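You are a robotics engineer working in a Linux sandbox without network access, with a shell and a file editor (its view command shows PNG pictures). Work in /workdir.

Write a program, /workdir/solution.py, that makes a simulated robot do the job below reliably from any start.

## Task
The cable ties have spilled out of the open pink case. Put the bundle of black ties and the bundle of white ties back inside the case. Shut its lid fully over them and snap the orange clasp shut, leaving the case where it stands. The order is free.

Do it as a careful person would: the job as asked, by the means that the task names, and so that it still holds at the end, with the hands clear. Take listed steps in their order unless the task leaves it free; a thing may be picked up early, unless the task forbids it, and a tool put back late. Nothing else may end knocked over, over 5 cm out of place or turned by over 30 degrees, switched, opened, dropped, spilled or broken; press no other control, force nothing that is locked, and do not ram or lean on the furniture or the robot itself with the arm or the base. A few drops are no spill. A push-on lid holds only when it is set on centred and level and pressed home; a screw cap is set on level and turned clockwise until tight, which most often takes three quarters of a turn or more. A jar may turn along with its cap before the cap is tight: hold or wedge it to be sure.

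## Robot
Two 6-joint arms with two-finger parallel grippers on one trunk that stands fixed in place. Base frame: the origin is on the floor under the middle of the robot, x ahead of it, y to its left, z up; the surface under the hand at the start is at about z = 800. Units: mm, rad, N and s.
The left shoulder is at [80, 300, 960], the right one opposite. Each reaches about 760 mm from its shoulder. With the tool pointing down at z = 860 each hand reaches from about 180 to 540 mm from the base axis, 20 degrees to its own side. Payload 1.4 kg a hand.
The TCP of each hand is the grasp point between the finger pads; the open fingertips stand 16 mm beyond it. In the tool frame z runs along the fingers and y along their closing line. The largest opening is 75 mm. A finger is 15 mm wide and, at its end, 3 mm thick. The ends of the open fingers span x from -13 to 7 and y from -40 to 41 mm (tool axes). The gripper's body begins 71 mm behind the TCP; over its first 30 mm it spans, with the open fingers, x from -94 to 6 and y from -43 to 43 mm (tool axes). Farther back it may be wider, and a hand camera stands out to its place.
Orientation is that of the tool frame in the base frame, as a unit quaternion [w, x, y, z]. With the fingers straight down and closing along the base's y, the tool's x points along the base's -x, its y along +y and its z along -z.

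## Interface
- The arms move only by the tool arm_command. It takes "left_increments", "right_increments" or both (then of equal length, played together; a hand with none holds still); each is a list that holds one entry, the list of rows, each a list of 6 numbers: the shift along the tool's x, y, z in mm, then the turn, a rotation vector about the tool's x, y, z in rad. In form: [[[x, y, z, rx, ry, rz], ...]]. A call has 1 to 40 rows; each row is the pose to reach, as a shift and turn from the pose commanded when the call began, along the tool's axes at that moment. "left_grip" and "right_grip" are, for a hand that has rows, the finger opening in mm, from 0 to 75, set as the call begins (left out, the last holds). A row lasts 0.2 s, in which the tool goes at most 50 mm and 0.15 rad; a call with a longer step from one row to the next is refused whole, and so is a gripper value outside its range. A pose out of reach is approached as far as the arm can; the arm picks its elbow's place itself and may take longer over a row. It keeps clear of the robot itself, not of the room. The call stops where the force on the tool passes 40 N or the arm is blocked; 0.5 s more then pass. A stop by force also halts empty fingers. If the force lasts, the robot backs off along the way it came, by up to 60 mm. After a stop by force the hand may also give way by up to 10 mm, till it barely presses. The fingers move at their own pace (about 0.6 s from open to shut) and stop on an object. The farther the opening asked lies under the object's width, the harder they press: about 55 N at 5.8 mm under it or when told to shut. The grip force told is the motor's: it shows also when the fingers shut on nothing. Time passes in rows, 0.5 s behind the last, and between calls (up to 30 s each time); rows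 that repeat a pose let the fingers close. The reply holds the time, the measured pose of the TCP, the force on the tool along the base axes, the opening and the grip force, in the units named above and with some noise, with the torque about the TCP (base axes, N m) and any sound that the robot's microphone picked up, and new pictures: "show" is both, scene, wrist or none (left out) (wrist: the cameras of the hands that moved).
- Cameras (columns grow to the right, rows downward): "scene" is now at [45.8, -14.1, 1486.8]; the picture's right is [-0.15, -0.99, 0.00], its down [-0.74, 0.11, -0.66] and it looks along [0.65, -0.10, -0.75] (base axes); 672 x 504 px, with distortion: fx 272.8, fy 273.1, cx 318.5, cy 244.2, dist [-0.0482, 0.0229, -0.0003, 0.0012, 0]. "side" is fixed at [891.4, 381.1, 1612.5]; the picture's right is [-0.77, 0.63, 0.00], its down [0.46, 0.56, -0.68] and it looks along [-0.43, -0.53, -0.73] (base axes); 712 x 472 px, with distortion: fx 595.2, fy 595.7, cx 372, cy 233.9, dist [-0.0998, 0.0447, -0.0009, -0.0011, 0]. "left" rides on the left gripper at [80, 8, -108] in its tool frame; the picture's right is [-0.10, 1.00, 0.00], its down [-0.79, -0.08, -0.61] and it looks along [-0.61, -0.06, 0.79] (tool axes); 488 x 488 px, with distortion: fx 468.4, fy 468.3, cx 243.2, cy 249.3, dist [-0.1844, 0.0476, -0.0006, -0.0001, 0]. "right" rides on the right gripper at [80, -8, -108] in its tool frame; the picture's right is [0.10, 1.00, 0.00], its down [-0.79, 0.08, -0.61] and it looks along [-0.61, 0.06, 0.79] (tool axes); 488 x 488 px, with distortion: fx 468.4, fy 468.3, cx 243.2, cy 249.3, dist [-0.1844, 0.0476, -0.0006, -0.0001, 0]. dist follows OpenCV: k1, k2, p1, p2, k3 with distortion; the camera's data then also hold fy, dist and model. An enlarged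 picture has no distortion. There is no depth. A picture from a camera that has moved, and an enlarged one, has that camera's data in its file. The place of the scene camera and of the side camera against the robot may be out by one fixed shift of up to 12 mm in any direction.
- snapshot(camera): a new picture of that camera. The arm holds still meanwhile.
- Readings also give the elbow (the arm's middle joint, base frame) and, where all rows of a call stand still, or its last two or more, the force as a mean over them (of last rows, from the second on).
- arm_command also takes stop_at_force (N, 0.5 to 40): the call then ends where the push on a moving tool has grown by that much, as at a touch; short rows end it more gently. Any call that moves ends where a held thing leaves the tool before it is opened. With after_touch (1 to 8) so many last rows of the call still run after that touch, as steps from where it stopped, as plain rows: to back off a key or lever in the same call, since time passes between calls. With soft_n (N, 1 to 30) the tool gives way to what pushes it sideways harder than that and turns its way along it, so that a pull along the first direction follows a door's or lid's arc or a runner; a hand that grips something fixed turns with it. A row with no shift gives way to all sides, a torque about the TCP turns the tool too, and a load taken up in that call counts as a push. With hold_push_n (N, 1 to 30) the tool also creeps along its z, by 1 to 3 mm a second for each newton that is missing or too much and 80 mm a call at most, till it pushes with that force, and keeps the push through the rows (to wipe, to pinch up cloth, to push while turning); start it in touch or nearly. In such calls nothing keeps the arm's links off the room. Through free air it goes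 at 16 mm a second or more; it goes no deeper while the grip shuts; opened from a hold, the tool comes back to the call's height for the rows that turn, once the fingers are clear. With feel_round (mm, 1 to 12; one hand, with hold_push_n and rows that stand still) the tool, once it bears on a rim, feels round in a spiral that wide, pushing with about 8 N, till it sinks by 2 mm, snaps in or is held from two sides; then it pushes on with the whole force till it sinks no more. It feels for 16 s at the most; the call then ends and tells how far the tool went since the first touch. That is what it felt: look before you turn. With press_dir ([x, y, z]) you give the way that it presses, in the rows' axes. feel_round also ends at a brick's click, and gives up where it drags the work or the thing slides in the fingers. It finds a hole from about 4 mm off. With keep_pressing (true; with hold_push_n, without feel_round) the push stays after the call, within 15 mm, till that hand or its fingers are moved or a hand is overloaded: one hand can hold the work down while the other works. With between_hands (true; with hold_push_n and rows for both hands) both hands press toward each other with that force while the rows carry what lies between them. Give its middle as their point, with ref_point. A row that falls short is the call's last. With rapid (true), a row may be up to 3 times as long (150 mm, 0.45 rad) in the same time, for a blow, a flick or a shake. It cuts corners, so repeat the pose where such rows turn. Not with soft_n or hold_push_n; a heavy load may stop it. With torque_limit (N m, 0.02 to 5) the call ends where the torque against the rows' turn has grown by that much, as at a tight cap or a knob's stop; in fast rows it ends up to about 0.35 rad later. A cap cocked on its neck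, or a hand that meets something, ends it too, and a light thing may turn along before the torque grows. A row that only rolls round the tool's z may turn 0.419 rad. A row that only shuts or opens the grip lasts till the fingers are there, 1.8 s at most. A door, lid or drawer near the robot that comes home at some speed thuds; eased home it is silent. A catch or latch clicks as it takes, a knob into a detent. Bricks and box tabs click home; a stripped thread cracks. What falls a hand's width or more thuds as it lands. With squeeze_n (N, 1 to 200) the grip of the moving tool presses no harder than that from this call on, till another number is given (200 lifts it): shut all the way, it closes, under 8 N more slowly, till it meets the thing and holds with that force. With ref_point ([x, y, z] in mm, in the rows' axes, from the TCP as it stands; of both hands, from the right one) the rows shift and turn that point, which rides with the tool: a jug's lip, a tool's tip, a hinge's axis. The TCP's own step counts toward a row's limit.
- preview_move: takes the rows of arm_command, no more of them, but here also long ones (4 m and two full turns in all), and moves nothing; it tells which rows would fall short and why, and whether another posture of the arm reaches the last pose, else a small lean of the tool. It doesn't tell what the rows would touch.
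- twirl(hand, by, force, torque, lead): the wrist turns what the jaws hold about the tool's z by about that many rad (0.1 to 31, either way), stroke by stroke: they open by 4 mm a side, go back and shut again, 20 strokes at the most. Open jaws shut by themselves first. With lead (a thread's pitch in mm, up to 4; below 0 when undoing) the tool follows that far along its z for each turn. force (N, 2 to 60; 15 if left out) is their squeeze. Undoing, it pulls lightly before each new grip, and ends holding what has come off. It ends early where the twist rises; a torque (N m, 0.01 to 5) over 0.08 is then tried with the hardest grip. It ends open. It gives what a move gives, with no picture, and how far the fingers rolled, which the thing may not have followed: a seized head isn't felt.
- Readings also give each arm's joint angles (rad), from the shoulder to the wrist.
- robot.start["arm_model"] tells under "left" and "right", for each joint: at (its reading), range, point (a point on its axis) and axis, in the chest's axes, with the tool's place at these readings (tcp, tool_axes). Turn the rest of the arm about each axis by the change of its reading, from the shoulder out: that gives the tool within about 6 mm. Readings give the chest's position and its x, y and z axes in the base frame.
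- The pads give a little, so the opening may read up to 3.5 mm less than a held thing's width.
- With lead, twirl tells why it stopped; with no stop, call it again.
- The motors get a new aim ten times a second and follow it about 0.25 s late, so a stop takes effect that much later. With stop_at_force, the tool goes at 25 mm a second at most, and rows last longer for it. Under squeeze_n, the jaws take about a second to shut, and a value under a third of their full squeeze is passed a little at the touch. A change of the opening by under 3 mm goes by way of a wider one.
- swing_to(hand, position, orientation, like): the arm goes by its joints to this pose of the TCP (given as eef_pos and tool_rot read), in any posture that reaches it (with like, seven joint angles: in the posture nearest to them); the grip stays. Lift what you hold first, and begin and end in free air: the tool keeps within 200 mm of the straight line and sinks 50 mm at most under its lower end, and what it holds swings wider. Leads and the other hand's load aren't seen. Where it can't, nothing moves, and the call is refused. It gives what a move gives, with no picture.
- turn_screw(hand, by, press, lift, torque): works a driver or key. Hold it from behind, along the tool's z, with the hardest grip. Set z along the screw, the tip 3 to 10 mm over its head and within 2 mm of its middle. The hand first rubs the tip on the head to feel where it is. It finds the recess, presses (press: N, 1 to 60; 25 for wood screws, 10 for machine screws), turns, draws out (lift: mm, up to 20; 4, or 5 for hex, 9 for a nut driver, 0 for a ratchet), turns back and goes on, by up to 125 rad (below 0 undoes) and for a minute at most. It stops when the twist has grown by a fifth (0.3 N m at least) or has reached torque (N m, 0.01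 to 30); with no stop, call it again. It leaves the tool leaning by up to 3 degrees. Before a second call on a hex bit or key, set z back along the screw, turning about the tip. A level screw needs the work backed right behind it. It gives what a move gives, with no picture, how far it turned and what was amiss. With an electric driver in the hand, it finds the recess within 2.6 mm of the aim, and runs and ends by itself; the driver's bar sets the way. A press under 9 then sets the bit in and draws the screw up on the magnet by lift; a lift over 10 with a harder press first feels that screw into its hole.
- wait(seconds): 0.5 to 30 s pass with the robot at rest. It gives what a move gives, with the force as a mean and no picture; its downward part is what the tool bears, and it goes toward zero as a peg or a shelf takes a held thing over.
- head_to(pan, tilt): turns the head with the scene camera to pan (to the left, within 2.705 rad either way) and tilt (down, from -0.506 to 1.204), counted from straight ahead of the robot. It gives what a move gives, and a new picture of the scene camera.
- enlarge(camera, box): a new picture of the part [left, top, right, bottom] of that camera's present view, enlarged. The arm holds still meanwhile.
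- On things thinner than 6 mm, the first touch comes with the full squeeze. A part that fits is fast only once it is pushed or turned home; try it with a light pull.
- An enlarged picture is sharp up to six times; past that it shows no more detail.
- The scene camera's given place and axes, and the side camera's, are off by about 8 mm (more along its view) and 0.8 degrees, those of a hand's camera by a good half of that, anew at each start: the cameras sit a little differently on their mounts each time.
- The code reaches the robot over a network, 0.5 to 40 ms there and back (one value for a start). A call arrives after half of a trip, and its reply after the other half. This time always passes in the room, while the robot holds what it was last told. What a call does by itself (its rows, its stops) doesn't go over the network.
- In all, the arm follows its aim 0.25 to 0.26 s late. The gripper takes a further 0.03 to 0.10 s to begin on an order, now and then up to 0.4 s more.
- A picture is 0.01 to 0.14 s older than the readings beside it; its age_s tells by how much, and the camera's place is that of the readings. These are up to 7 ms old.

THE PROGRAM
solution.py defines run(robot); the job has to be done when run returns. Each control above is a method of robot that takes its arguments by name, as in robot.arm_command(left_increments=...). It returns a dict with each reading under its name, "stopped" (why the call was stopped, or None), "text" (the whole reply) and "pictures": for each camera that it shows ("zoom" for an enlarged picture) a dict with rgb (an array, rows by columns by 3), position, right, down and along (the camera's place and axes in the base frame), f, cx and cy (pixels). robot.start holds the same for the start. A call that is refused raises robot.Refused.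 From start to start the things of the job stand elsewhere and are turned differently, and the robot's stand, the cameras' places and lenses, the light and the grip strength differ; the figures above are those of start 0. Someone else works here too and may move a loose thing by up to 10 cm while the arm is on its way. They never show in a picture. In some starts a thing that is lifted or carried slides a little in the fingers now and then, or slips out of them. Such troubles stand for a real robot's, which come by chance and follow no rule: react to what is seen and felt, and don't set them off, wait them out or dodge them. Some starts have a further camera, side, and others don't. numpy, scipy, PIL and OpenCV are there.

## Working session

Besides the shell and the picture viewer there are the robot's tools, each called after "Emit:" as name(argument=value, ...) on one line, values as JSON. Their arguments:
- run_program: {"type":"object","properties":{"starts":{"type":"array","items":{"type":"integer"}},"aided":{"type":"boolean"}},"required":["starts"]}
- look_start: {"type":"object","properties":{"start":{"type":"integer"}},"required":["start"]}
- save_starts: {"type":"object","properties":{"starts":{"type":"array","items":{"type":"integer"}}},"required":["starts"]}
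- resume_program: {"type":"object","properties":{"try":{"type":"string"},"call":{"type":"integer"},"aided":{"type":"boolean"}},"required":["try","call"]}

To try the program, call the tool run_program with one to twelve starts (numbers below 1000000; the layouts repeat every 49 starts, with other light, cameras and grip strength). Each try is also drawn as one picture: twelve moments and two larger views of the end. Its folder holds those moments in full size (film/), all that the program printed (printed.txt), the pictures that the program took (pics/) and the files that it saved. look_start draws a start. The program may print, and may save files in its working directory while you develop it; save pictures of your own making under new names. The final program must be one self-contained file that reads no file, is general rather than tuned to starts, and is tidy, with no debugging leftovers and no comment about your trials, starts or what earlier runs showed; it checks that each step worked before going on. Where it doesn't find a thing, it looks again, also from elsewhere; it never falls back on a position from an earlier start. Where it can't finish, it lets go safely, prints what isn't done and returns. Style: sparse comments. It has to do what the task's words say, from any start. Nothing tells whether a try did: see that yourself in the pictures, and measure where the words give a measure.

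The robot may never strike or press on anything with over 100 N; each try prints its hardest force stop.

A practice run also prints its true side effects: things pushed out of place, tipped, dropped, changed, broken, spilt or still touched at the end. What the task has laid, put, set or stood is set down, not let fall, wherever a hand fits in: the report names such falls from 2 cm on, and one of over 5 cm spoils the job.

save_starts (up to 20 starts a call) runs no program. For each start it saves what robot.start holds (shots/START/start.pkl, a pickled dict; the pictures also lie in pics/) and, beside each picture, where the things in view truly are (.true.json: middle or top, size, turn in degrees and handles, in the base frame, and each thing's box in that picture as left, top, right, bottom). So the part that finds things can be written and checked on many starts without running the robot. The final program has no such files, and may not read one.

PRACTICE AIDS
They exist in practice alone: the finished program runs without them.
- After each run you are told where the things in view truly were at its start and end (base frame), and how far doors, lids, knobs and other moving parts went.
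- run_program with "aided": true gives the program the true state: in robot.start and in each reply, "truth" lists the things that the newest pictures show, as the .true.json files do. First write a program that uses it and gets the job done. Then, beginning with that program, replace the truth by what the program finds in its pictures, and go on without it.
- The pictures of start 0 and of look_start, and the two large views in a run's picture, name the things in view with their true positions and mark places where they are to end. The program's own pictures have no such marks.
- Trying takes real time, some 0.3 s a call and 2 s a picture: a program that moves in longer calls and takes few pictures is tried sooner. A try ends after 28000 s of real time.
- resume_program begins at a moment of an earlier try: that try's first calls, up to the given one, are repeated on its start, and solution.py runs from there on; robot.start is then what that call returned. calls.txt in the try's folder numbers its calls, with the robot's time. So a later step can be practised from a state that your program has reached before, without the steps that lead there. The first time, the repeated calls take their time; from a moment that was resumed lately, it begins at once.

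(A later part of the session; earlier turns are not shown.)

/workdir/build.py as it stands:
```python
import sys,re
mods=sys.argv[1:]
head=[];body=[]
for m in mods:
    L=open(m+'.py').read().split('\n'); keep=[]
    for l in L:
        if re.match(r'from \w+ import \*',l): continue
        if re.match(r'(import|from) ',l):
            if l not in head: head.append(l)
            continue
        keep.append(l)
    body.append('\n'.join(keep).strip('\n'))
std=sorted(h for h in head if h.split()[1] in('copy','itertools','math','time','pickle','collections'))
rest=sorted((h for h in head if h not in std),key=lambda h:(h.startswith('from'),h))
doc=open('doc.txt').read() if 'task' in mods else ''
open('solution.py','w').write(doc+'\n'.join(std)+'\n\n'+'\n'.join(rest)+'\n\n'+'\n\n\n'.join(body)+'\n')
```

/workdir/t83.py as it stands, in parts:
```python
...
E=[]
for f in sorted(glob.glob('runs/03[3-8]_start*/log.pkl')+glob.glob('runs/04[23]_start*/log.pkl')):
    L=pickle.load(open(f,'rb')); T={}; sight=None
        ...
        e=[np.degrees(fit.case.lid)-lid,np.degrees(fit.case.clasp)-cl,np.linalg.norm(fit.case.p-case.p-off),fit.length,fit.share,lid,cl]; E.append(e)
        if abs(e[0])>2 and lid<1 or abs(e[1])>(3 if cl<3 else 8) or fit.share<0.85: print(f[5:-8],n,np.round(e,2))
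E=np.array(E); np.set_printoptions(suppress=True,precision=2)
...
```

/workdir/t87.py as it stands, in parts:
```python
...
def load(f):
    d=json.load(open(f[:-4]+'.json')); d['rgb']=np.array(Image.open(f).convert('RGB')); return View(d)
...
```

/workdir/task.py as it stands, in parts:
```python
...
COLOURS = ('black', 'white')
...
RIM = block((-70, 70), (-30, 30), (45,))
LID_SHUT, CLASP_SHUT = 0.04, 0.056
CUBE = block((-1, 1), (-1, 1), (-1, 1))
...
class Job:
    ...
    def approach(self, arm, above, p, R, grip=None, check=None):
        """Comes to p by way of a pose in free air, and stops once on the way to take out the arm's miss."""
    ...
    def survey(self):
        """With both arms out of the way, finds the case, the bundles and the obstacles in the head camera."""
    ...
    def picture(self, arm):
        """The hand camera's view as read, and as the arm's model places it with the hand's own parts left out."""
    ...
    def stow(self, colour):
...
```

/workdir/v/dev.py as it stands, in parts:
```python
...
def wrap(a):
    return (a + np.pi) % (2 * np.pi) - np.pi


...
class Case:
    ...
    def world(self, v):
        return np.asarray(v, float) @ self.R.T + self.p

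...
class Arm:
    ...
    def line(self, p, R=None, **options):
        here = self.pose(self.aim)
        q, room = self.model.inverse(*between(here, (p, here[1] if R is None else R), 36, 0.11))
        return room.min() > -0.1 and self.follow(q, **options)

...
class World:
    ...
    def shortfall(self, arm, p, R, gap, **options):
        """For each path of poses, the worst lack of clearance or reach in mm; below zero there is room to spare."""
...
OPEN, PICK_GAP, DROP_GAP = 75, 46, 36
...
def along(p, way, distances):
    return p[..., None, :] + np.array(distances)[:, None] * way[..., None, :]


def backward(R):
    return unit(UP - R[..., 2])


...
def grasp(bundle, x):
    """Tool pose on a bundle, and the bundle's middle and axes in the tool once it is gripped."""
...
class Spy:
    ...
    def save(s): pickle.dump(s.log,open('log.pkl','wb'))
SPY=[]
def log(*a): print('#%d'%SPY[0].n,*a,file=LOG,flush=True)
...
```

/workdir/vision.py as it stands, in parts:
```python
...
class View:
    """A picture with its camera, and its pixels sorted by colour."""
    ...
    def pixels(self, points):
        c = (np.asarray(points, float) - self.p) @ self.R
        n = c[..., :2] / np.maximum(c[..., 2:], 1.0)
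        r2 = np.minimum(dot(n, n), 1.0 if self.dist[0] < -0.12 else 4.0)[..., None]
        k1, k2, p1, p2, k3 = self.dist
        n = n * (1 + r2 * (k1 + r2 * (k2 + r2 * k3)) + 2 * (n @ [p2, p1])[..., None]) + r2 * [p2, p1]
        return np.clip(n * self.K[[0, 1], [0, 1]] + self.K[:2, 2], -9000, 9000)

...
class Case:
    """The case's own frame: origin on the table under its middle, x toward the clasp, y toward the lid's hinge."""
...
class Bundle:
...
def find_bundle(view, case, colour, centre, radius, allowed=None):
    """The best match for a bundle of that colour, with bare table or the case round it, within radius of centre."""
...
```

```bash
cd /workdir && grep -H "^#[0-9]* lid " runs/052*/log.txt | cut -c10-110; sed "s#glob.glob('runs/03\[3-8\]_start\*/log.pkl')+glob.glob('runs/04\[23\]_start\*/log.pkl')#glob.glob('runs/04[79]_start*/log.pkl')+glob.glob('runs/052_start*/log.pkl')#" t83.py > t97.py; sed -i 's/abs(e\[0\])>2 and/abs(e[0])>1.5 and/' t97.py; python3 t97.py vision.py; cat t87.py | head -30; cut -c1-200 runs/052_start1013/log.txt | sed -n 12,75p
```

```text
start1000/log.txt:#94 lid -0.014180379246399229 case d[-1.  0.  0.] dyaw -1.0 tilt 0 lid -0.0 clasp 7
start1002/log.txt:#77 lid -0.27571535663805274 case d[0. 1. 0.] dyaw 0.0 tilt 0 lid -0.0 clasp 70.0
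start1003/log.txt:#72 lid 0.165132051634396 case d[-1. -1.  0.] dyaw 0.0 tilt 0 lid -0.0 clasp 70.0
start1006/log.txt:#80 lid 0.33403206923354206 case d[ 0. -3.  0.] dyaw 0.0 tilt 0 lid -0.0 clasp 70.0
start1007/log.txt:#72 lid 1.6232888700283299 case d[0. 0. 0.] dyaw 0.0 tilt 0 lid -0.0 clasp 70.0
start1008/log.txt:#77 lid 1.1517859169681923 case d[0. 0. 0.] dyaw 0.0 tilt 0 lid -0.0 clasp 70.0
start1012/log.txt:#71 lid 0.055184940356048845 case d[0. 0. 0.] dyaw 0.0 tilt 0 lid -0.0 clasp 70.0
start1013/log.txt:#122 lid 0.1007492731675128 case d[ 0. -3.  0.] dyaw 1.0 tilt 0 lid -0.0 clasp 70.0
start1014/log.txt:#68 lid 0.3680163316714526 case d[0. 0. 0.] dyaw -1.0 tilt 0 lid -0.0 clasp 70.0
start1017/log.txt:#72 lid 0.03919245363369068 case d[3. 2. 0.] dyaw -2.0 tilt 0 lid -0.0 clasp 70.0
start1019/log.txt:#75 lid 103.43563692506491 case d[-1.  5.  0.] dyaw 1.0 tilt 0 lid 103.8 clasp 70.0
start1019/log.txt:#84 lid 0.28892331402897425 case d[0. 5. 0.] dyaw 1.0 tilt 0 lid -0.0 clasp 70.0
052_start1007 72 [  1.59  -3.33   0.53 448.     0.98  -0.    70.  ]
052_start1007 100 [  2.12   2.51   0.75 456.     0.99  -0.     0.  ]
95
[[ -0.39  -2.04   0.05 456.     0.86]
 [ -0.32  -1.7    0.08 516.     0.9 ]
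 [  0.29   0.71   0.34 612.     0.99]
 [  1.08   2.13   0.76 665.6    1.  ]
 [  2.12   2.51   0.87 708.     1.  ]]
[[  -1.19   -3.33    0.    448.      0.9 ]
 [  -0.45   -1.91    0.    556.      0.97]
 [   0.04   -0.28    0.31  674.      0.99]
 [   0.73    4.82    0.83 1009.      1.  ]
 [   1.59    6.82    1.12 1112.      1.  ]]
# case fits in the saved pictures of an unaided run; draws crops
import sys,json,glob,numpy as np,cv2
from PIL import Image
from task import *
np.set_printoptions(suppress=True,linewidth=200,precision=1)
def load(f):
    d=json.load(open(f[:-4]+'.json')); d['rgb']=np.array(Image.open(f).convert('RGB')); return View(d)
run=sys.argv[1]; case=None; sight=None; tiles=[]
for f in sorted(glob.glob(f'runs/{run}/pics/*.png')):
    n=int(f.split('/')[-1][:3]); kind=f.split('_')[-1][:-4]
    if n==0 or kind in('scene','side'): continue
    v=load(f)
    if kind=='zoom':
        class J: world=World(None,case)
        fit=Job.find_case(J,v.moved(*sight) if sight else v,(0,0) if sight else (0.012,9))
        sight=sight or (fit.view.R@v.R.T,fit.view.p-v.p)
    elif n<int(sys.argv[2]): continue
    else:
        fit=max((Fit(w,case,(0.06,15),(0,0,0.1,0.3)) for w in (v,v.aligned(case.pink()))),key=lambda f:f.length*f.share)
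    case=fit.case if kind=='zoom' else case.changed([0,0,0,0,fit.case.clasp-case.clasp])
    print(n,kind,case.p[:2],np.degrees([case.yaw,fit.case.lid,fit.case.clasp,fit.cov[10,10]**.5]),fit.length,round(fit.share,2))
    if n>=int(sys.argv[2]):
        c=fit.view.pixels(fit.case.world([100,0,28])).astype(int); r=int(fit.view.K[0,0]*60/np.linalg.norm(fit.view.p-case.p))
        im=np.array(Image.open(f).convert('RGB')); s=120/r
        t=cv2.warpAffine(im,np.float32([[s,0,120-s*c[0]],[0,s,120-s*c[1]]]),(240,240),flags=cv2.INTER_CUBIC)
        for b in fit.case.orange(): cv2.polylines(t,[cv2.convexHull(((fit.view.pixels(b)-c)*s+120).astype(np.int32))],True,(0,255,0),1)
        cv2.putText(t,'%d %s %.0f'%(n,kind,np.degrees(fit.case.clasp)),(3,14),0,.5,(255,255,0),1); tiles.append(t)
tiles+=[0*tiles[0]]*(-len(tiles)%5)
Image.fromarray(np.vstack([np.hstack(tiles[i:i+5]) for i in range(0,len(tiles),5)])).save('v/t87.png')
#24 lay [ -0.67 -17.59   0.     0.03  -0.    -0.04   0.13] 1.0434772355780573 INHAND [9. 1. 7.] yaw -1 tilt 47
#27 in place 0.037
#32 release 24.9 [-2.  -1.1 -2.8] INHAND [ 8. -6.  2.] yaw 0 tilt 3
#34 plan_look right  5.0
#37 look case 872 0.94 [-1.3 -0.2  0. ] [109.8  70.6] gaze -0.67
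#37 inside black [  1.  -12.8   9. ] 3 0.62 TRUE [ -1. -14.  10.] yaw 3 tilt 0
#37 inside white [-79.4  56.9  37.1] -51 0.06 TRUE [-76. 134.   6.] yaw 53 tilt 0
#37 plan_carry right [-45.46  -0.92  -0.25  -0.14   6.     0.25  -0.18 -21.62  10.73  -0.1    0.04   0.21   0.  ] 25.1
#37 plan_move right [25.29 -0.77 -0.25 -0.45  0.01  0.48  0.85  1.68  1.35] 17.3
#37 plan_drag right [ -0.24  -0.16 169.26   0.89  -0.27  -1.44] 7.5
#37 after draw [439.83  27.57 806.  ] 7.9501600377794475
#40 look for white [ 2.2 -6.1  0. ] 0.64
#50 survey black [ 570.21 -148.7   833.12] 0.36
#50 survey white [604.57  -6.84 806.  ] 0.83
#50 plan_carry right [-43.36  -0.92  -0.25  -0.36   5.7    0.03  -0.65  20.72   4.59   0.05  -0.01   0.17   0.  ] 23.7
#50 plan_move right [37.82 -0.84 -0.25 -0.45 -0.    0.35  0.03  0.52  2.03] 19.5
#50 plan_drag right [  6.83  -0.13 171.04   0.79  -0.37  -1.19] 6.7
#50 after draw [438.08  20.56 806.  ] 7.471264224201562
#53 look for white [ 2.  -5.6  0. ] 0.48
#56 look for white [2.1 5.  0. ] 0.76
#63 survey black [ 569.83 -148.86  833.12] 0.35
#63 survey white [656.85  -5.46 806.  ] 0.82
#63 plan_carry right [-54.07  -0.99   0.25   0.    -0.02   0.18   7.65 -21.05  13.04  -0.12  -0.    -0.01   0.23] 71.7
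#63 plan_move left [44.84 -0.86 -0.25 -0.45  1.69  0.4  -0.25 -0.56  1.13] 25.1
#66 mount left 1 2.1
#66 look case 932 1.0 [-0.  -0.1  0. ] [110.   70.2] gaze -0.79
#69 look case 680 1.0 [0.7 0.5 0. ] [109.2  70.3] gaze -0.86
#69 plan_move left [41.6  -0.87 -0.25 -0.45  5.95  0.35 -2.95 -0.49 -1.  ] 26.0
#69 plan_drag left [  1.02  -0.16 190.     0.91   0.03  -1.25] 8.7
#69 after draw [470.21  29.89 806.  ] 7.471264224201435
#72 look for white [ -9.8 -10.2   0. ] 0.8
#82 survey black [ 570.22 -148.58  833.12] 0.35
#82 survey white [491.69  39.83 806.  ] 0.86
#82 plan_carry right [-1.26 -0.61 -0.   -0.03 -0.6   0.25  6.21 22.77  1.35  0.01  0.03  0.26  0.2 ] 7.5
#85 look for white [-2.  -1.6  0. ] 0.8
#85 exact [-2.57 -0.53 -0.01  0.02  0.05  0.26  1.   23.07  0.19 -0.01 -0.02  0.2   0.46] 5.4
#92 gripped 24.8 [3.1 2.5 1.2]
#96 look case 744 0.99 [ 0.8 -2.1  0. ] [109.7  66.2] gaze -0.77
#96 lay [-0.02 24.01  0.   -0.01 -0.01  0.2   0.46] 2.712403473017691 INHAND [2. 1. 8.] yaw 0 tilt 57
#99 in place 0.006
#105 release 24.8 [-0.2 -0.1 -1. ] INHAND [ 2. -7.  2.] yaw 0 tilt 12
#107 plan_look right  4.8
#110 look case 472 1.0 [-0.3 -2.6  0. ] [111.3  71.1] gaze -0.83
#110 inside black [  1.6 -13.    9. ] 2 0.64 TRUE [ -1. -14.  10.] yaw 3 tilt 0
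#110 inside white [-3.8 26.7  9. ] 0 0.76 TRUE [-6. 26. 10.] yaw 0 tilt 0
#113 survey black [ 519.41 -321.51  806.  ] 0.19
#113 survey white [728.29 232.21 806.  ] 0.33
#113 plan_lid right [-44.89  24.46   0.88   0.37   0.     0.01] 5.1
#122 survey black [ 519.72 -321.39  806.  ] 0.19
#122 survey white [728.41 232.28 806.  ] 0.33
#122 lid 0.1007492731675128 case d[ 0. -3.  0.] dyaw 1.0 tilt 0 lid -0.0 clasp 70.0
#122 slide [-70.9  46.9   0. ] case d[ 0. -3.  0.] dyaw 1.0 tilt 0 lid -0.0 clasp 70.0
#122 plan_shove right [-35.73  20.     0.7   -0.73   1.9 ] 16.4
#131 survey black [ 534. -174.  806.] 0.27
#131 survey white [728.31 232.09 806.  ] 0.33
#131 slide [-6.9 10.6  0. ] case d[-64.  34.   0.] dyaw 1.0 tilt 0 lid -0.0 clasp 70.0
#131 plan_shove right [-39.64  19.93   0.7   -0.01   0.21] 4.5
#143 survey black [ 523.51 -168.76  806.  ] 0.27
#143 survey white [728.29 232.21 806.  ] 0.33
#143 slide [1.7 6.  0. ] case d[-73.  39.   0.] dyaw 0.0 tilt 0 lid -0.0 clasp 70.0
#143 share 16 right [-61.42   0.12   0.63  -0.01  -1.44]
#152 look case 436 1.0 [ 1.2 -0.3  0. ] [-0.2 70.1] gaze -0.89
#152 clasp 4.17 70.14446800204053 case d[-72.  38.   0.] dyaw 0.0 tilt 0 lid -0.0 clasp 70.0
#152 hook [12.    0.55 -0.2   1.9  -0.45 10.49] 14 1.9698662927989523
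```

```bash
cd /workdir && python3 - <<'E'
import pickle,numpy as np,cv2
from PIL import Image
from vision import *
L=pickle.load(open('runs/052_start1007/log.pkl','rb'))
pic=L[100][2]['pictures']['zoom']; v=View(pic)
c=v.pixels([408,-146,820]).astype(int); im=pic['rgb']; mk=im.copy(); mk[v.warm]=(255,0,0); mk[v.orange]=(255,255,0); mk[v.blue]=(0,0,160)
s=(slice(c[1]-70,c[1]+70),slice(c[0]-110,c[0]+110))
Image.fromarray(cv2.resize(np.hstack([im[s],mk[s]]),None,fx=2.5,fy=2.5,interpolation=cv2.INTER_NEAREST)).save('v/pic.png')
print(v.rgb[c[1]-50:c[1]+60:5,c[0]].round().astype(int).tolist())
E
```

```text
[[96, 122, 174], [101, 121, 169], [253, 208, 210], [255, 209, 208], [254, 210, 209], [254, 210, 208], [255, 210, 209], [255, 209, 209], [255, 210, 208], [255, 210, 210], [255, 211, 209], [254, 209, 208], [255, 209, 209], [255, 211, 209], [255, 210, 209], [255, 210, 209], [255, 210, 209], [255, 209, 208], [255, 208, 206], [246, 177, 177], [255, 208, 207], [255, 207, 206]]
```

View /workdir/v/pic.png

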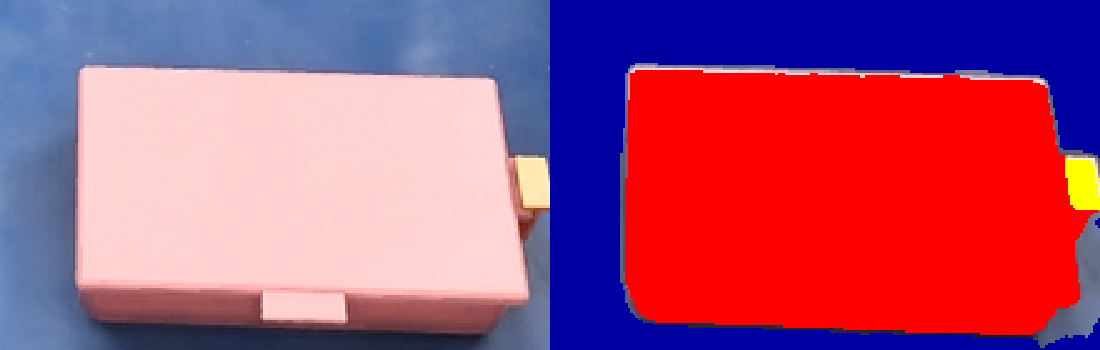

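```bash
cd /workdir && sed -i 's/^LID_SHUT, CLASP_SHUT = 0.04, 0.056/LID_SHUT, CLASP_SHUT = 0.07, 0.056/' task.py && cat > exp12.py <<'E'
DATA=[]
class Job2(Job):
    def pick(self, arm, colour, x):
        b=self.world.bundles[colour]
        p, R, middle, axes = grasp(b, x)
        shifts=np.array([-85.,-45,45,85,0]); P=p+shifts[:,None]*b.R[:,0]
        lack=self.world.shortfall(arm, along(P, np.array([backward(R)]*5), [0, 13, 32, 60]), np.array([R]*5)[:, None], PICK_GAP, skip=colour)
        for s,q,l in zip(shifts,P,lack):
            if (l<0 or s==0) and self.approach(arm,q+60*backward(R),q,R,PICK_GAP):
                raw,view=self.picture(arm)
                DATA.append(dict(pic=SPY[0].o['pictures'][arm.side],p=view.p,R=view.R,hidden=view.hidden,colour=colour,b=(b.p,b.yaw,b.pitch),shift=s,x=x,case=(self.world.case.p,self.world.case.yaw),true=SPY[0].T.get(colour+' cable tie bundle'),true0=SPY[0].T0.get(colour+' cable tie bundle')))
            arm.line(q+60*backward(R),R,pace=20)
        return Job.pick(self,arm,colour,x)
def run(robot):
    S=Spy(robot); SPY.append(S); job=Job2(S)
    try:
        job.survey()
        for c in COLOURS: job.stow(c)
    except Stuck as e: print(e)
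    finally: pickle.dump(DATA,open('data.pkl','wb'))
E
python3 build.py kin vision arm world plan task spy2 exp12
```

```text
(no output)
```

Emit:
run_program(starts=[1001,1006,1013,64,31,1017], aided=true)

```text
start 1001: the program ran to its end; ended at 179 s after 113 calls; force stops 0; side effects: none; picture: runs/053_start1001/film.png
truly, at the start (base frame, mm): black cable tie bundle middle [380.0, 215.0, 806.0], turned -144.0 degrees; pink case middle [447.0, -39.0, 818.0], turned -179.0 degrees; white cable tie bundle middle [646.0, 122.0, 806.0], turned 171.0 degrees; pink case lid middle [448.0, -122.0, 889.0], turned to 110.0 degrees (shut 0.0, open 110.0); orange case clasp middle [335.0, -41.0, 815.0], turned to 70.0 degrees (shut 0.0, open 70.0); wound stator middle [375.0, -372.0, 824.0], turned 179.0 degrees; green pen middle [342.0, 381.0, 804.0], turned -110.0 degrees; wound stator middle [420.0, -279.0, 824.0], turned 178.0 degrees; wound stator middle [419.0, -371.0, 861.0], turned -88.0 degrees; wound stator middle [464.0, -280.0, 861.0], turned -92.0 degrees; wound stator middle [463.0, -372.0, 898.0], turned -180.0 degrees; wound stator middle [335.0, -464.0, 824.0], turned -88.0 degrees; wound stator middle [379.0, -464.0, 861.0], turned 179.0 degrees; wound stator middle [463.0, -372.0, 824.0], turned 179.0 degrees; wound stator middle [422.0, -463.0, 898.0], turned 179.0 degrees; wound stator middle [508.0, -279.0, 898.0], turned 179.0 degrees
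truly, at the end (base frame, mm): black cable tie bundle middle [443.0, -21.0, 810.0], turned -177.0 degrees; pink case middle [447.0, -39.0, 818.0], turned -179.0 degrees; white cable tie bundle middle [451.0, -64.0, 810.0], turned 173.0 degrees; pink case lid middle [448.0, -122.0, 889.0], turned to 110.0 degrees (shut 0.0, open 110.0); orange case clasp middle [335.0, -41.0, 815.0], turned to 70.0 degrees (shut 0.0, open 70.0); wound stator middle [420.0, -279.0, 824.0], turned 178.0 degrees; wound stator middle [464.0, -280.0, 861.0], turned -92.0 degrees; wound stator middle [508.0, -279.0, 898.0], turned 179.0 degrees; wound stator middle [508.0, -280.0, 824.0], turned -89.0 degrees; green pen middle [342.0, 381.0, 804.0], turned -110.0 degrees; wound stator middle [552.0, -281.0, 935.0], turned 180.0 degrees; wound stator middle [552.0, -279.0, 861.0], turned 179.0 degrees; wound stator middle [419.0, -371.0, 861.0], turned -88.0 degrees; wound stator middle [596.0, -279.0, 898.0], turned -88.0 degrees; wound stator middle [463.0, -372.0, 898.0], turned -180.0 degrees; wound stator middle [375.0, -372.0, 824.0], turned 179.0 degrees
truly, parts that move: pink case lid turns from 0 (shut) to 110 (open) degrees: 110 at the start, 110 to 110 on the way, 110 at the end; orange case clasp turns from 0 (shut) to 70 (open) degrees: 70 at the start, 70 to 70 on the way, 70 at the end; black-grip vice lever turns from 0 (shut) to 100 (open) degrees: 0 at the start, 0 to 0 on the way, 0 at the end; black-grip vice jaw slides from -14 (shut) to 2 (open) mm: -0 at the start, -0 to -0 on the way, -0 at the end

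start 1006: the program ran to its end; ended at 181 s after 110 calls; force stops 0; side effects: none; picture: runs/053_start1006/film.png
truly, at the start (base frame, mm): black cable tie bundle middle [367.0, 202.0, 806.0], turned 98.0 degrees; pink case middle [503.0, -84.0, 818.0], turned -8.0 degrees; white cable tie bundle middle [568.0, 143.0, 806.0], turned 88.0 degrees; pink case lid middle [516.0, -2.0, 889.0], turned to 110.0 degrees (shut 0.0, open 110.0); orange case clasp middle [614.0, -101.0, 815.0], turned to 70.0 degrees (shut 0.0, open 70.0); wound stator middle [420.0, -329.0, 824.0], turned 178.0 degrees; wound stator middle [464.0, -330.0, 861.0], turned -92.0 degrees; wound stator middle [508.0, -329.0, 898.0], turned 179.0 degrees; green pen middle [342.0, 365.0, 804.0], turned -110.0 degrees; wound stator middle [419.0, -421.0, 861.0], turned -88.0 degrees; wound stator middle [508.0, -330.0, 824.0], turned -89.0 degrees; wound stator middle [463.0, -422.0, 898.0], turned -180.0 degrees; wound stator middle [375.0, -422.0, 824.0], turned 179.0 degrees; wound stator middle [463.0, -422.0, 824.0], turned 179.0 degrees; wound stator middle [552.0, -329.0, 861.0], turned 179.0 degrees; wound stator middle [552.0, -331.0, 935.0], turned 180.0 degrees
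truly, at the end (base frame, mm): black cable tie bundle middle [497.0, -103.0, 810.0], turned -8.0 degrees; pink case middle [503.0, -84.0, 818.0], turned -9.0 degrees; white cable tie bundle middle [513.0, -65.0, 810.0], turned 170.0 degrees; pink case lid middle [516.0, -2.0, 889.0], turned to 110.0 degrees (shut 0.0, open 110.0); orange case clasp middle [614.0, -101.0, 815.0], turned to 70.0 degrees (shut 0.0, open 70.0); wound stator middle [464.0, -330.0, 861.0], turned -92.0 degrees; wound stator middle [508.0, -329.0, 898.0], turned 179.0 degrees; wound stator middle [420.0, -329.0, 824.0], turned 178.0 degrees; wound stator middle [552.0, -331.0, 935.0], turned 180.0 degrees; wound stator middle [508.0, -330.0, 824.0], turned -89.0 degrees; wound stator middle [552.0, -329.0, 861.0], turned 179.0 degrees; wound stator middle [596.0, -329.0, 898.0], turned -88.0 degrees; wound stator middle [596.0, -329.0, 824.0], turned -90.0 degrees; wound stator middle [640.0, -330.0, 935.0], turned -179.0 degrees; wound stator middle [463.0, -422.0, 898.0], turned -180.0 degrees; green pen middle [342.0, 365.0, 804.0], turned -110.0 degrees
truly, parts that move: pink case lid turns from 0 (shut) to 110 (open) degrees: 110 at the start, 110 to 110 on the way, 110 at the end; orange case clasp turns from 0 (shut) to 70 (open) degrees: 70 at the start, 70 to 70 on the way, 70 at the end; black-grip vice lever turns from 0 (shut) to 100 (open) degrees: 0 at the start, 0 to 0 on the way, 0 at the end

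start 1013: the program ran to its end; ended at 170 s after 108 calls; force stops 0; side effects: none; picture: runs/053_start1013/film.png
truly, at the start (base frame, mm): black cable tie bundle middle [502.0, -7.0, 806.0], turned -85.0 degrees; pink case middle [650.0, -166.0, 818.0], turned -15.0 degrees; white cable tie bundle middle [611.0, -17.0, 806.0], turned 38.0 degrees; pink case lid middle [672.0, -86.0, 889.0], turned to 110.0 degrees (shut 0.0, open 110.0); orange case clasp middle [759.0, -194.0, 815.0], turned to 70.0 degrees (shut 0.0, open 70.0); wound stator middle [470.0, -329.0, 824.0], turned 178.0 degrees; green pen middle [392.0, 238.0, 804.0], turned -110.0 degrees; wound stator middle [514.0, -330.0, 861.0], turned -92.0 degrees; wound stator middle [425.0, -422.0, 824.0], turned 179.0 degrees; wound stator middle [469.0, -421.0, 861.0], turned -88.0 degrees; wound stator middle [558.0, -329.0, 898.0], turned 179.0 degrees; wound stator middle [513.0, -422.0, 898.0], turned -180.0 degrees; wound stator middle [558.0, -330.0, 824.0], turned -89.0 degrees; wound stator middle [557.0, -423.0, 861.0], turned 178.0 degrees; wound stator middle [557.0, -421.0, 935.0], turned 179.0 degrees; wound stator middle [602.0, -329.0, 861.0], turned 179.0 degrees
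truly, at the end (base frame, mm): black cable tie bundle middle [652.0, -170.0, 810.0], turned 146.0 degrees; pink case middle [663.0, -154.0, 818.0], turned -35.0 degrees; white cable tie bundle middle [677.0, -131.0, 810.0], turned -26.0 degrees; pink case lid middle [709.0, -88.0, 891.0], turned to 107.2 degrees (shut 0.0, open 110.0); orange case clasp middle [755.0, -218.0, 815.0], turned to 70.0 degrees (shut 0.0, open 70.0); wound stator middle [558.0, -329.0, 898.0], turned 179.0 degrees; wound stator middle [602.0, -331.0, 935.0], turned 180.0 degrees; wound stator middle [602.0, -329.0, 861.0], turned 179.0 degrees; wound stator middle [646.0, -329.0, 898.0], turned -88.0 degrees; wound stator middle [514.0, -330.0, 861.0], turned -92.0 degrees; wound stator middle [558.0, -330.0, 824.0], turned -89.0 degrees; wound stator middle [690.0, -330.0, 935.0], turned -179.0 degrees; wound stator middle [646.0, -329.0, 824.0], turned -90.0 degrees; wound stator middle [690.0, -329.0, 861.0], turned -179.0 degrees; wound stator middle [470.0, -329.0, 824.0], turned 178.0 degrees; wound stator middle [734.0, -329.0, 898.0], turned -92.0 degrees
truly, parts that move: pink case lid turns from 0 (shut) to 110 (open) degrees: 110 at the start, 107.2 to 110 on the way, 107.2 at the end; orange case clasp turns from 0 (shut) to 70 (open) degrees: 70 at the start, 70 to 70 on the way, 70 at the end; black-grip vice lever turns from 0 (shut) to 100 (open) degrees: 0 at the start, 0 to 0 on the way, 0 at the end

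start 64: the program ran to its end; ended at 166 s after 119 calls; force stops 0; side effects: none; picture: runs/053_start64/film.png
truly, at the start (base frame, mm): black cable tie bundle middle [318.0, 52.0, 806.0], turned -71.0 degrees; pink case middle [589.0, -83.0, 818.0], turned -98.0 degrees; white cable tie bundle middle [555.0, 155.0, 806.0], turned -158.0 degrees; pink case lid middle [671.0, -95.0, 889.0], turned to 110.0 degrees (shut 0.0, open 110.0); orange case clasp middle [573.0, -194.0, 815.0], turned to 70.0 degrees (shut 0.0, open 70.0); wound stator middle [375.0, -372.0, 824.0], turned 179.0 degrees; green pen middle [307.0, 342.0, 804.0], turned -110.0 degrees; wound stator middle [420.0, -279.0, 824.0], turned 178.0 degrees; wound stator middle [419.0, -371.0, 861.0], turned -88.0 degrees; wound stator middle [464.0, -280.0, 861.0], turned -92.0 degrees; wound stator middle [463.0, -372.0, 898.0], turned -180.0 degrees; wound stator middle [335.0, -464.0, 824.0], turned -88.0 degrees; wound stator middle [379.0, -464.0, 861.0], turned 179.0 degrees; wound stator middle [463.0, -372.0, 824.0], turned 179.0 degrees; tally book middle [559.0, 308.0, 804.0], turned -172.0 degrees; wound stator middle [422.0, -463.0, 898.0], turned 179.0 degrees
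truly, at the end (base frame, mm): black cable tie bundle middle [612.0, -83.0, 810.0], turned -101.0 degrees; pink case middle [589.0, -83.0, 818.0], turned -98.0 degrees; white cable tie bundle middle [571.0, -73.0, 810.0], turned -108.0 degrees; pink case lid middle [671.0, -95.0, 889.0], turned to 110.0 degrees (shut 0.0, open 110.0); orange case clasp middle [573.0, -194.0, 815.0], turned to 70.0 degrees (shut 0.0, open 70.0); wound stator middle [508.0, -279.0, 898.0], turned 179.0 degrees; wound stator middle [552.0, -281.0, 935.0], turned 180.0 degrees; wound stator middle [552.0, -279.0, 861.0], turned 179.0 degrees; wound stator middle [464.0, -280.0, 861.0], turned -92.0 degrees; wound stator middle [596.0, -279.0, 898.0], turned -88.0 degrees; wound stator middle [508.0, -280.0, 824.0], turned -89.0 degrees; wound stator middle [640.0, -280.0, 935.0], turned -179.0 degrees; wound stator middle [596.0, -279.0, 824.0], turned -90.0 degrees; wound stator middle [420.0, -279.0, 824.0], turned 178.0 degrees; wound stator middle [640.0, -279.0, 861.0], turned -179.0 degrees; wound stator middle [684.0, -279.0, 898.0], turned -92.0 degrees
truly, parts that move: pink case lid turns from 0 (shut) to 110 (open) degrees: 110 at the start, 110 to 110 on the way, 110 at the end; orange case clasp turns from 0 (shut) to 70 (open) degrees: 70 at the start, 70 to 70 on the way, 70 at the end; black-grip vice lever turns from 0 (shut) to 100 (open) degrees: 0 at the start, 0 to 0 on the way, 0 at the end; black-grip vice jaw slides from -14 (shut) to 2 (open) mm: -0 at the start, -0 to -0 on the way, -0 at the end

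start 31: the program ran to its end; ended at 281 s after 185 calls; force stops 0; side effects: none; picture: runs/053_start31/film.png
truly, at the start (base frame, mm): black cable tie bundle middle [445.0, 206.0, 806.0], turned -97.0 degrees; pink case middle [572.0, -74.0, 818.0], turned 17.0 degrees; white cable tie bundle middle [588.0, 199.0, 806.0], turned 25.0 degrees; pink case lid middle [549.0, 5.0, 889.0], turned to 110.0 degrees (shut 0.0, open 110.0); orange case clasp middle [680.0, -41.0, 815.0], turned to 70.0 degrees (shut 0.0, open 70.0); wound stator middle [375.0, -372.0, 824.0], turned 179.0 degrees; wound stator middle [420.0, -279.0, 824.0], turned 178.0 degrees; wound stator middle [419.0, -371.0, 861.0], turned -88.0 degrees; green pen middle [342.0, 420.0, 804.0], turned -110.0 degrees; wound stator middle [464.0, -280.0, 861.0], turned -92.0 degrees; wound stator middle [463.0, -372.0, 898.0], turned -180.0 degrees; wound stator middle [335.0, -464.0, 824.0], turned -88.0 degrees; wound stator middle [379.0, -464.0, 861.0], turned 179.0 degrees; wound stator middle [463.0, -372.0, 824.0], turned 179.0 degrees; wound stator middle [508.0, -279.0, 898.0], turned 179.0 degrees; wound stator middle [422.0, -463.0, 898.0], turned 179.0 degrees
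truly, at the end (base frame, mm): black cable tie bundle middle [577.0, -94.0, 810.0], turned -161.0 degrees; pink case middle [575.0, -77.0, 818.0], turned 18.0 degrees; white cable tie bundle middle [556.0, -57.0, 817.0], turned 18.0 degrees; pink case lid middle [554.0, -10.0, 893.0], turned to 97.9 degrees (shut 0.0, open 110.0); orange case clasp middle [682.0, -43.0, 815.0], turned to 70.0 degrees (shut 0.0, open 70.0); wound stator middle [508.0, -279.0, 898.0], turned 179.0 degrees; wound stator middle [464.0, -280.0, 861.0], turned -92.0 degrees; wound stator middle [552.0, -281.0, 935.0], turned 180.0 degrees; wound stator middle [552.0, -279.0, 861.0], turned 179.0 degrees; wound stator middle [508.0, -280.0, 824.0], turned -89.0 degrees; wound stator middle [420.0, -279.0, 824.0], turned 178.0 degrees; wound stator middle [596.0, -279.0, 898.0], turned -88.0 degrees; wound stator middle [596.0, -279.0, 824.0], turned -90.0 degrees; wound stator middle [640.0, -280.0, 935.0], turned -179.0 degrees; wound stator middle [640.0, -279.0, 861.0], turned -179.0 degrees; wound stator middle [463.0, -372.0, 898.0], turned -180.0 degrees
truly, parts that move: pink case lid turns from 0 (shut) to 110 (open) degrees: 110 at the start, 97.9 to 110 on the way, 97.9 at the end; orange case clasp turns from 0 (shut) to 70 (open) degrees: 70 at the start, 70 to 70 on the way, 70 at the end; black-grip vice lever turns from 0 (shut) to 100 (open) degrees: 0 at the start, 0 to 0 on the way, 0 at the end; black-grip vice jaw slides from -14 (shut) to 2 (open) mm: -0 at the start, -0 to -0 on the way, -0 at the end

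start 1017: the program ran to its end; ended at 193 s after 123 calls; force stops 0; side effects: none; picture: runs/053_start1017/film.png
truly, at the start (base frame, mm): black cable tie bundle middle [337.0, 42.0, 806.0], turned -57.0 degrees; pink case middle [648.0, -139.0, 818.0], turned 94.0 degrees; white cable tie bundle middle [506.0, -28.0, 806.0], turned -127.0 degrees; pink case lid middle [566.0, -143.0, 889.0], turned to 110.0 degrees (shut 0.0, open 110.0); orange case clasp middle [641.0, -27.0, 815.0], turned to 70.0 degrees (shut 0.0, open 70.0); wound stator middle [420.0, -329.0, 824.0], turned 178.0 degrees; wound stator middle [464.0, -330.0, 861.0], turned -92.0 degrees; wound stator middle [508.0, -329.0, 898.0], turned 179.0 degrees; green pen middle [342.0, 234.0, 804.0], turned -110.0 degrees; wound stator middle [419.0, -421.0, 861.0], turned -88.0 degrees; wound stator middle [508.0, -330.0, 824.0], turned -89.0 degrees; wound stator middle [375.0, -422.0, 824.0], turned 179.0 degrees; wound stator middle [463.0, -422.0, 898.0], turned -180.0 degrees; wound stator middle [463.0, -422.0, 824.0], turned 179.0 degrees; wound stator middle [552.0, -329.0, 861.0], turned 179.0 degrees; wound stator middle [552.0, -331.0, 935.0], turned 180.0 degrees
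truly, at the end (base frame, mm): black cable tie bundle middle [677.0, -140.0, 810.0], turned 95.0 degrees; pink case middle [648.0, -139.0, 818.0], turned 94.0 degrees; white cable tie bundle middle [670.0, -136.0, 822.0], turned -87.0 degrees; pink case lid middle [566.0, -143.0, 889.0], turned to 110.0 degrees (shut 0.0, open 110.0); orange case clasp middle [641.0, -27.0, 815.0], turned to 70.0 degrees (shut 0.0, open 70.0); wound stator middle [552.0, -331.0, 935.0], turned 180.0 degrees; wound stator middle [640.0, -330.0, 935.0], turned -179.0 degrees; wound stator middle [596.0, -329.0, 898.0], turned -88.0 degrees; wound stator middle [508.0, -329.0, 898.0], turned 179.0 degrees; wound stator middle [552.0, -329.0, 861.0], turned 179.0 degrees; wound stator middle [640.0, -329.0, 861.0], turned -179.0 degrees; wound stator middle [684.0, -329.0, 898.0], turned -92.0 degrees; wound stator middle [464.0, -330.0, 861.0], turned -92.0 degrees; wound stator middle [596.0, -329.0, 824.0], turned -90.0 degrees; wound stator middle [551.0, -421.0, 972.0], turned 179.0 degrees; wound stator middle [508.0, -330.0, 824.0], turned -89.0 degrees
truly, parts that move: pink case lid turns from 0 (shut) to 110 (open) degrees: 110 at the start, 110 to 110 on the way, 110 at the end; orange case clasp turns from 0 (shut) to 70 (open) degrees: 70 at the start, 70 to 70 on the way, 70 at the end; black-grip vice lever turns from 0 (shut) to 100 (open) degrees: 0 at the start, 0 to 0 on the way, 0 at the end
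```

```bash
cd /workdir && cat > t98.py <<'E'
import sys,glob,pickle,numpy as np,cv2
from PIL import Image
from vision import *
np.set_printoptions(suppress=True,linewidth=200,precision=0)
ims=[]
for f in sorted(glob.glob('runs/053_*/data.pkl')):
    line={}
    for d in pickle.load(open(f,'rb')):
        v=View(d['pic']); v.p,v.R,v.hidden=d['p'],d['R'],d['hidden']
        b=Bundle(*d['b']); centre=b.p+d['shift']*b.R[:,0]; case=Case(*d['case'])
        n=find_bundle(v,case,d['colour'],centre,90)
        e=(n.p-b.p)@b.R; t=(np.array(d['true']['centre'])-b.p)@b.R
        line.setdefault((d['colour'][0],round(d['x'][0]),round(d['x'][1],1),round(v.R[2,2],1)),[]).append('%+d:(%d,%d,%d°|%d,%d) %.2f'%(d['shift'],e[0],e[1],np.degrees(wrap(2*(n.yaw-b.yaw)))/2,t[0],t[1],n.score))
        if d['shift'] in(0,):
            im=d['pic']['rgb'].copy(); im[v.hidden]=im[v.hidden]//2+np.uint8([0,60,0])
            for q,c in((b,(255,255,0)),(n,(255,0,0))): cv2.polylines(im,[v.pixels(q.p+np.array([(-70,-12,0),(0,-5,0),(70,-12,0),(70,12,0),(0,5,0),(-70,12,0)])@q.R.T).astype(np.int32)],True,c,2)
            ims.append(cv2.resize(im,(250,250),interpolation=cv2.INTER_AREA))
    for k,l in line.items(): print(f[9:-9],*k,' '.join(l))
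ims=ims[:15]; ims+=[0*ims[0]]*(-len(ims)%5)
Image.fromarray(np.vstack([np.hstack(ims[i:i+5]) for i in range(0,len(ims),5)])).save('v/pic.png')
E
python3 t98.py
```

```text
start1001 b 1 -0.7 -0.2 -45:(0,-1,-1°|-1,-8) 0.33 +0:(4,0,-1°|-1,-8) 0.56
start1001 w 38 0.8 -0.0 +45:(55,58,-1°|3,3) 0.33 +85:(103,57,-1°|3,3) 0.35 +0:(16,57,0°|3,3) 0.33
start1006 b 12 -0.6 -0.3 +0:(7,-1,-1°|6,2) 0.73
start1006 w 7 0.7 -0.3 -85:(0,0,-1°|8,2) 0.42 -45:(0,1,1°|8,2) 0.61 +45:(10,0,0°|8,2) 0.68 +0:(2,1,1°|8,2) 0.75
start1013 b -6 -0.6 -0.4 -85:(-5,-1,0°|-7,-8) 0.24 -45:(-2,-1,0°|-7,-8) 0.49 +0:(3,-1,0°|-7,-8) 0.64
start1013 b -6 -0.6 -0.3 +45:(9,-1,0°|-7,-8) 0.55
start1013 w 31 -0.8 -0.1 +0:(109,-9,-9°|-1,-8) 0.23
start1017 b 1 -0.0 -0.8 -85:(0,0,0°|-2,8) 0.52 -45:(1,0,0°|-2,8) 0.72 +45:(0,0,0°|-2,8) 0.52 +0:(0,0,1°|-2,8) 0.77
start1017 w 1 -0.3 -0.6 -85:(0,0,0°|-3,2) 0.60 -45:(-2,0,0°|-3,2) 0.66 +0:(0,0,0°|-3,2) 0.59
start31 b -19 -0.7 -0.2 +0:(-61,-43,-5°|-107,-53) 0.43
start31 b 18 -0.6 -0.3 -45:(-1,1,1°|-28,-12) 0.32 +0:(7,0,0°|-28,-12) 0.54
start31 w -44 -0.8 -0.1 -85:(-120,-55,-20°|-11,-36) 0.24 -45:(-95,-56,-19°|-11,-36) 0.32 +0:(-52,-64,-21°|-11,-36) 0.26
start31 w -24 -0.8 -0.2 -85:(76,2,2°|-25,-25) 0.50 -45:(107,4,0°|-25,-25) 0.59 +0:(160,5,-1°|-25,-25) 0.62
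start64 b -1 -0.3 -0.6 -85:(0,0,0°|-7,-10) 0.69 -45:(1,0,0°|-7,-10) 0.78 +45:(4,0,0°|-7,-10) 0.54 +85:(82,-17,-23°|-7,-10) 0.37 +0:(5,0,0°|-7,-10) 0.80
start64 w 10 -0.8 -0.1 -85:(-43,-50,-7°|9,-12) 0.28 -45:(8,-6,-2°|9,-12) 0.39 +0:(-1,-5,0°|9,-12) 0.56
```

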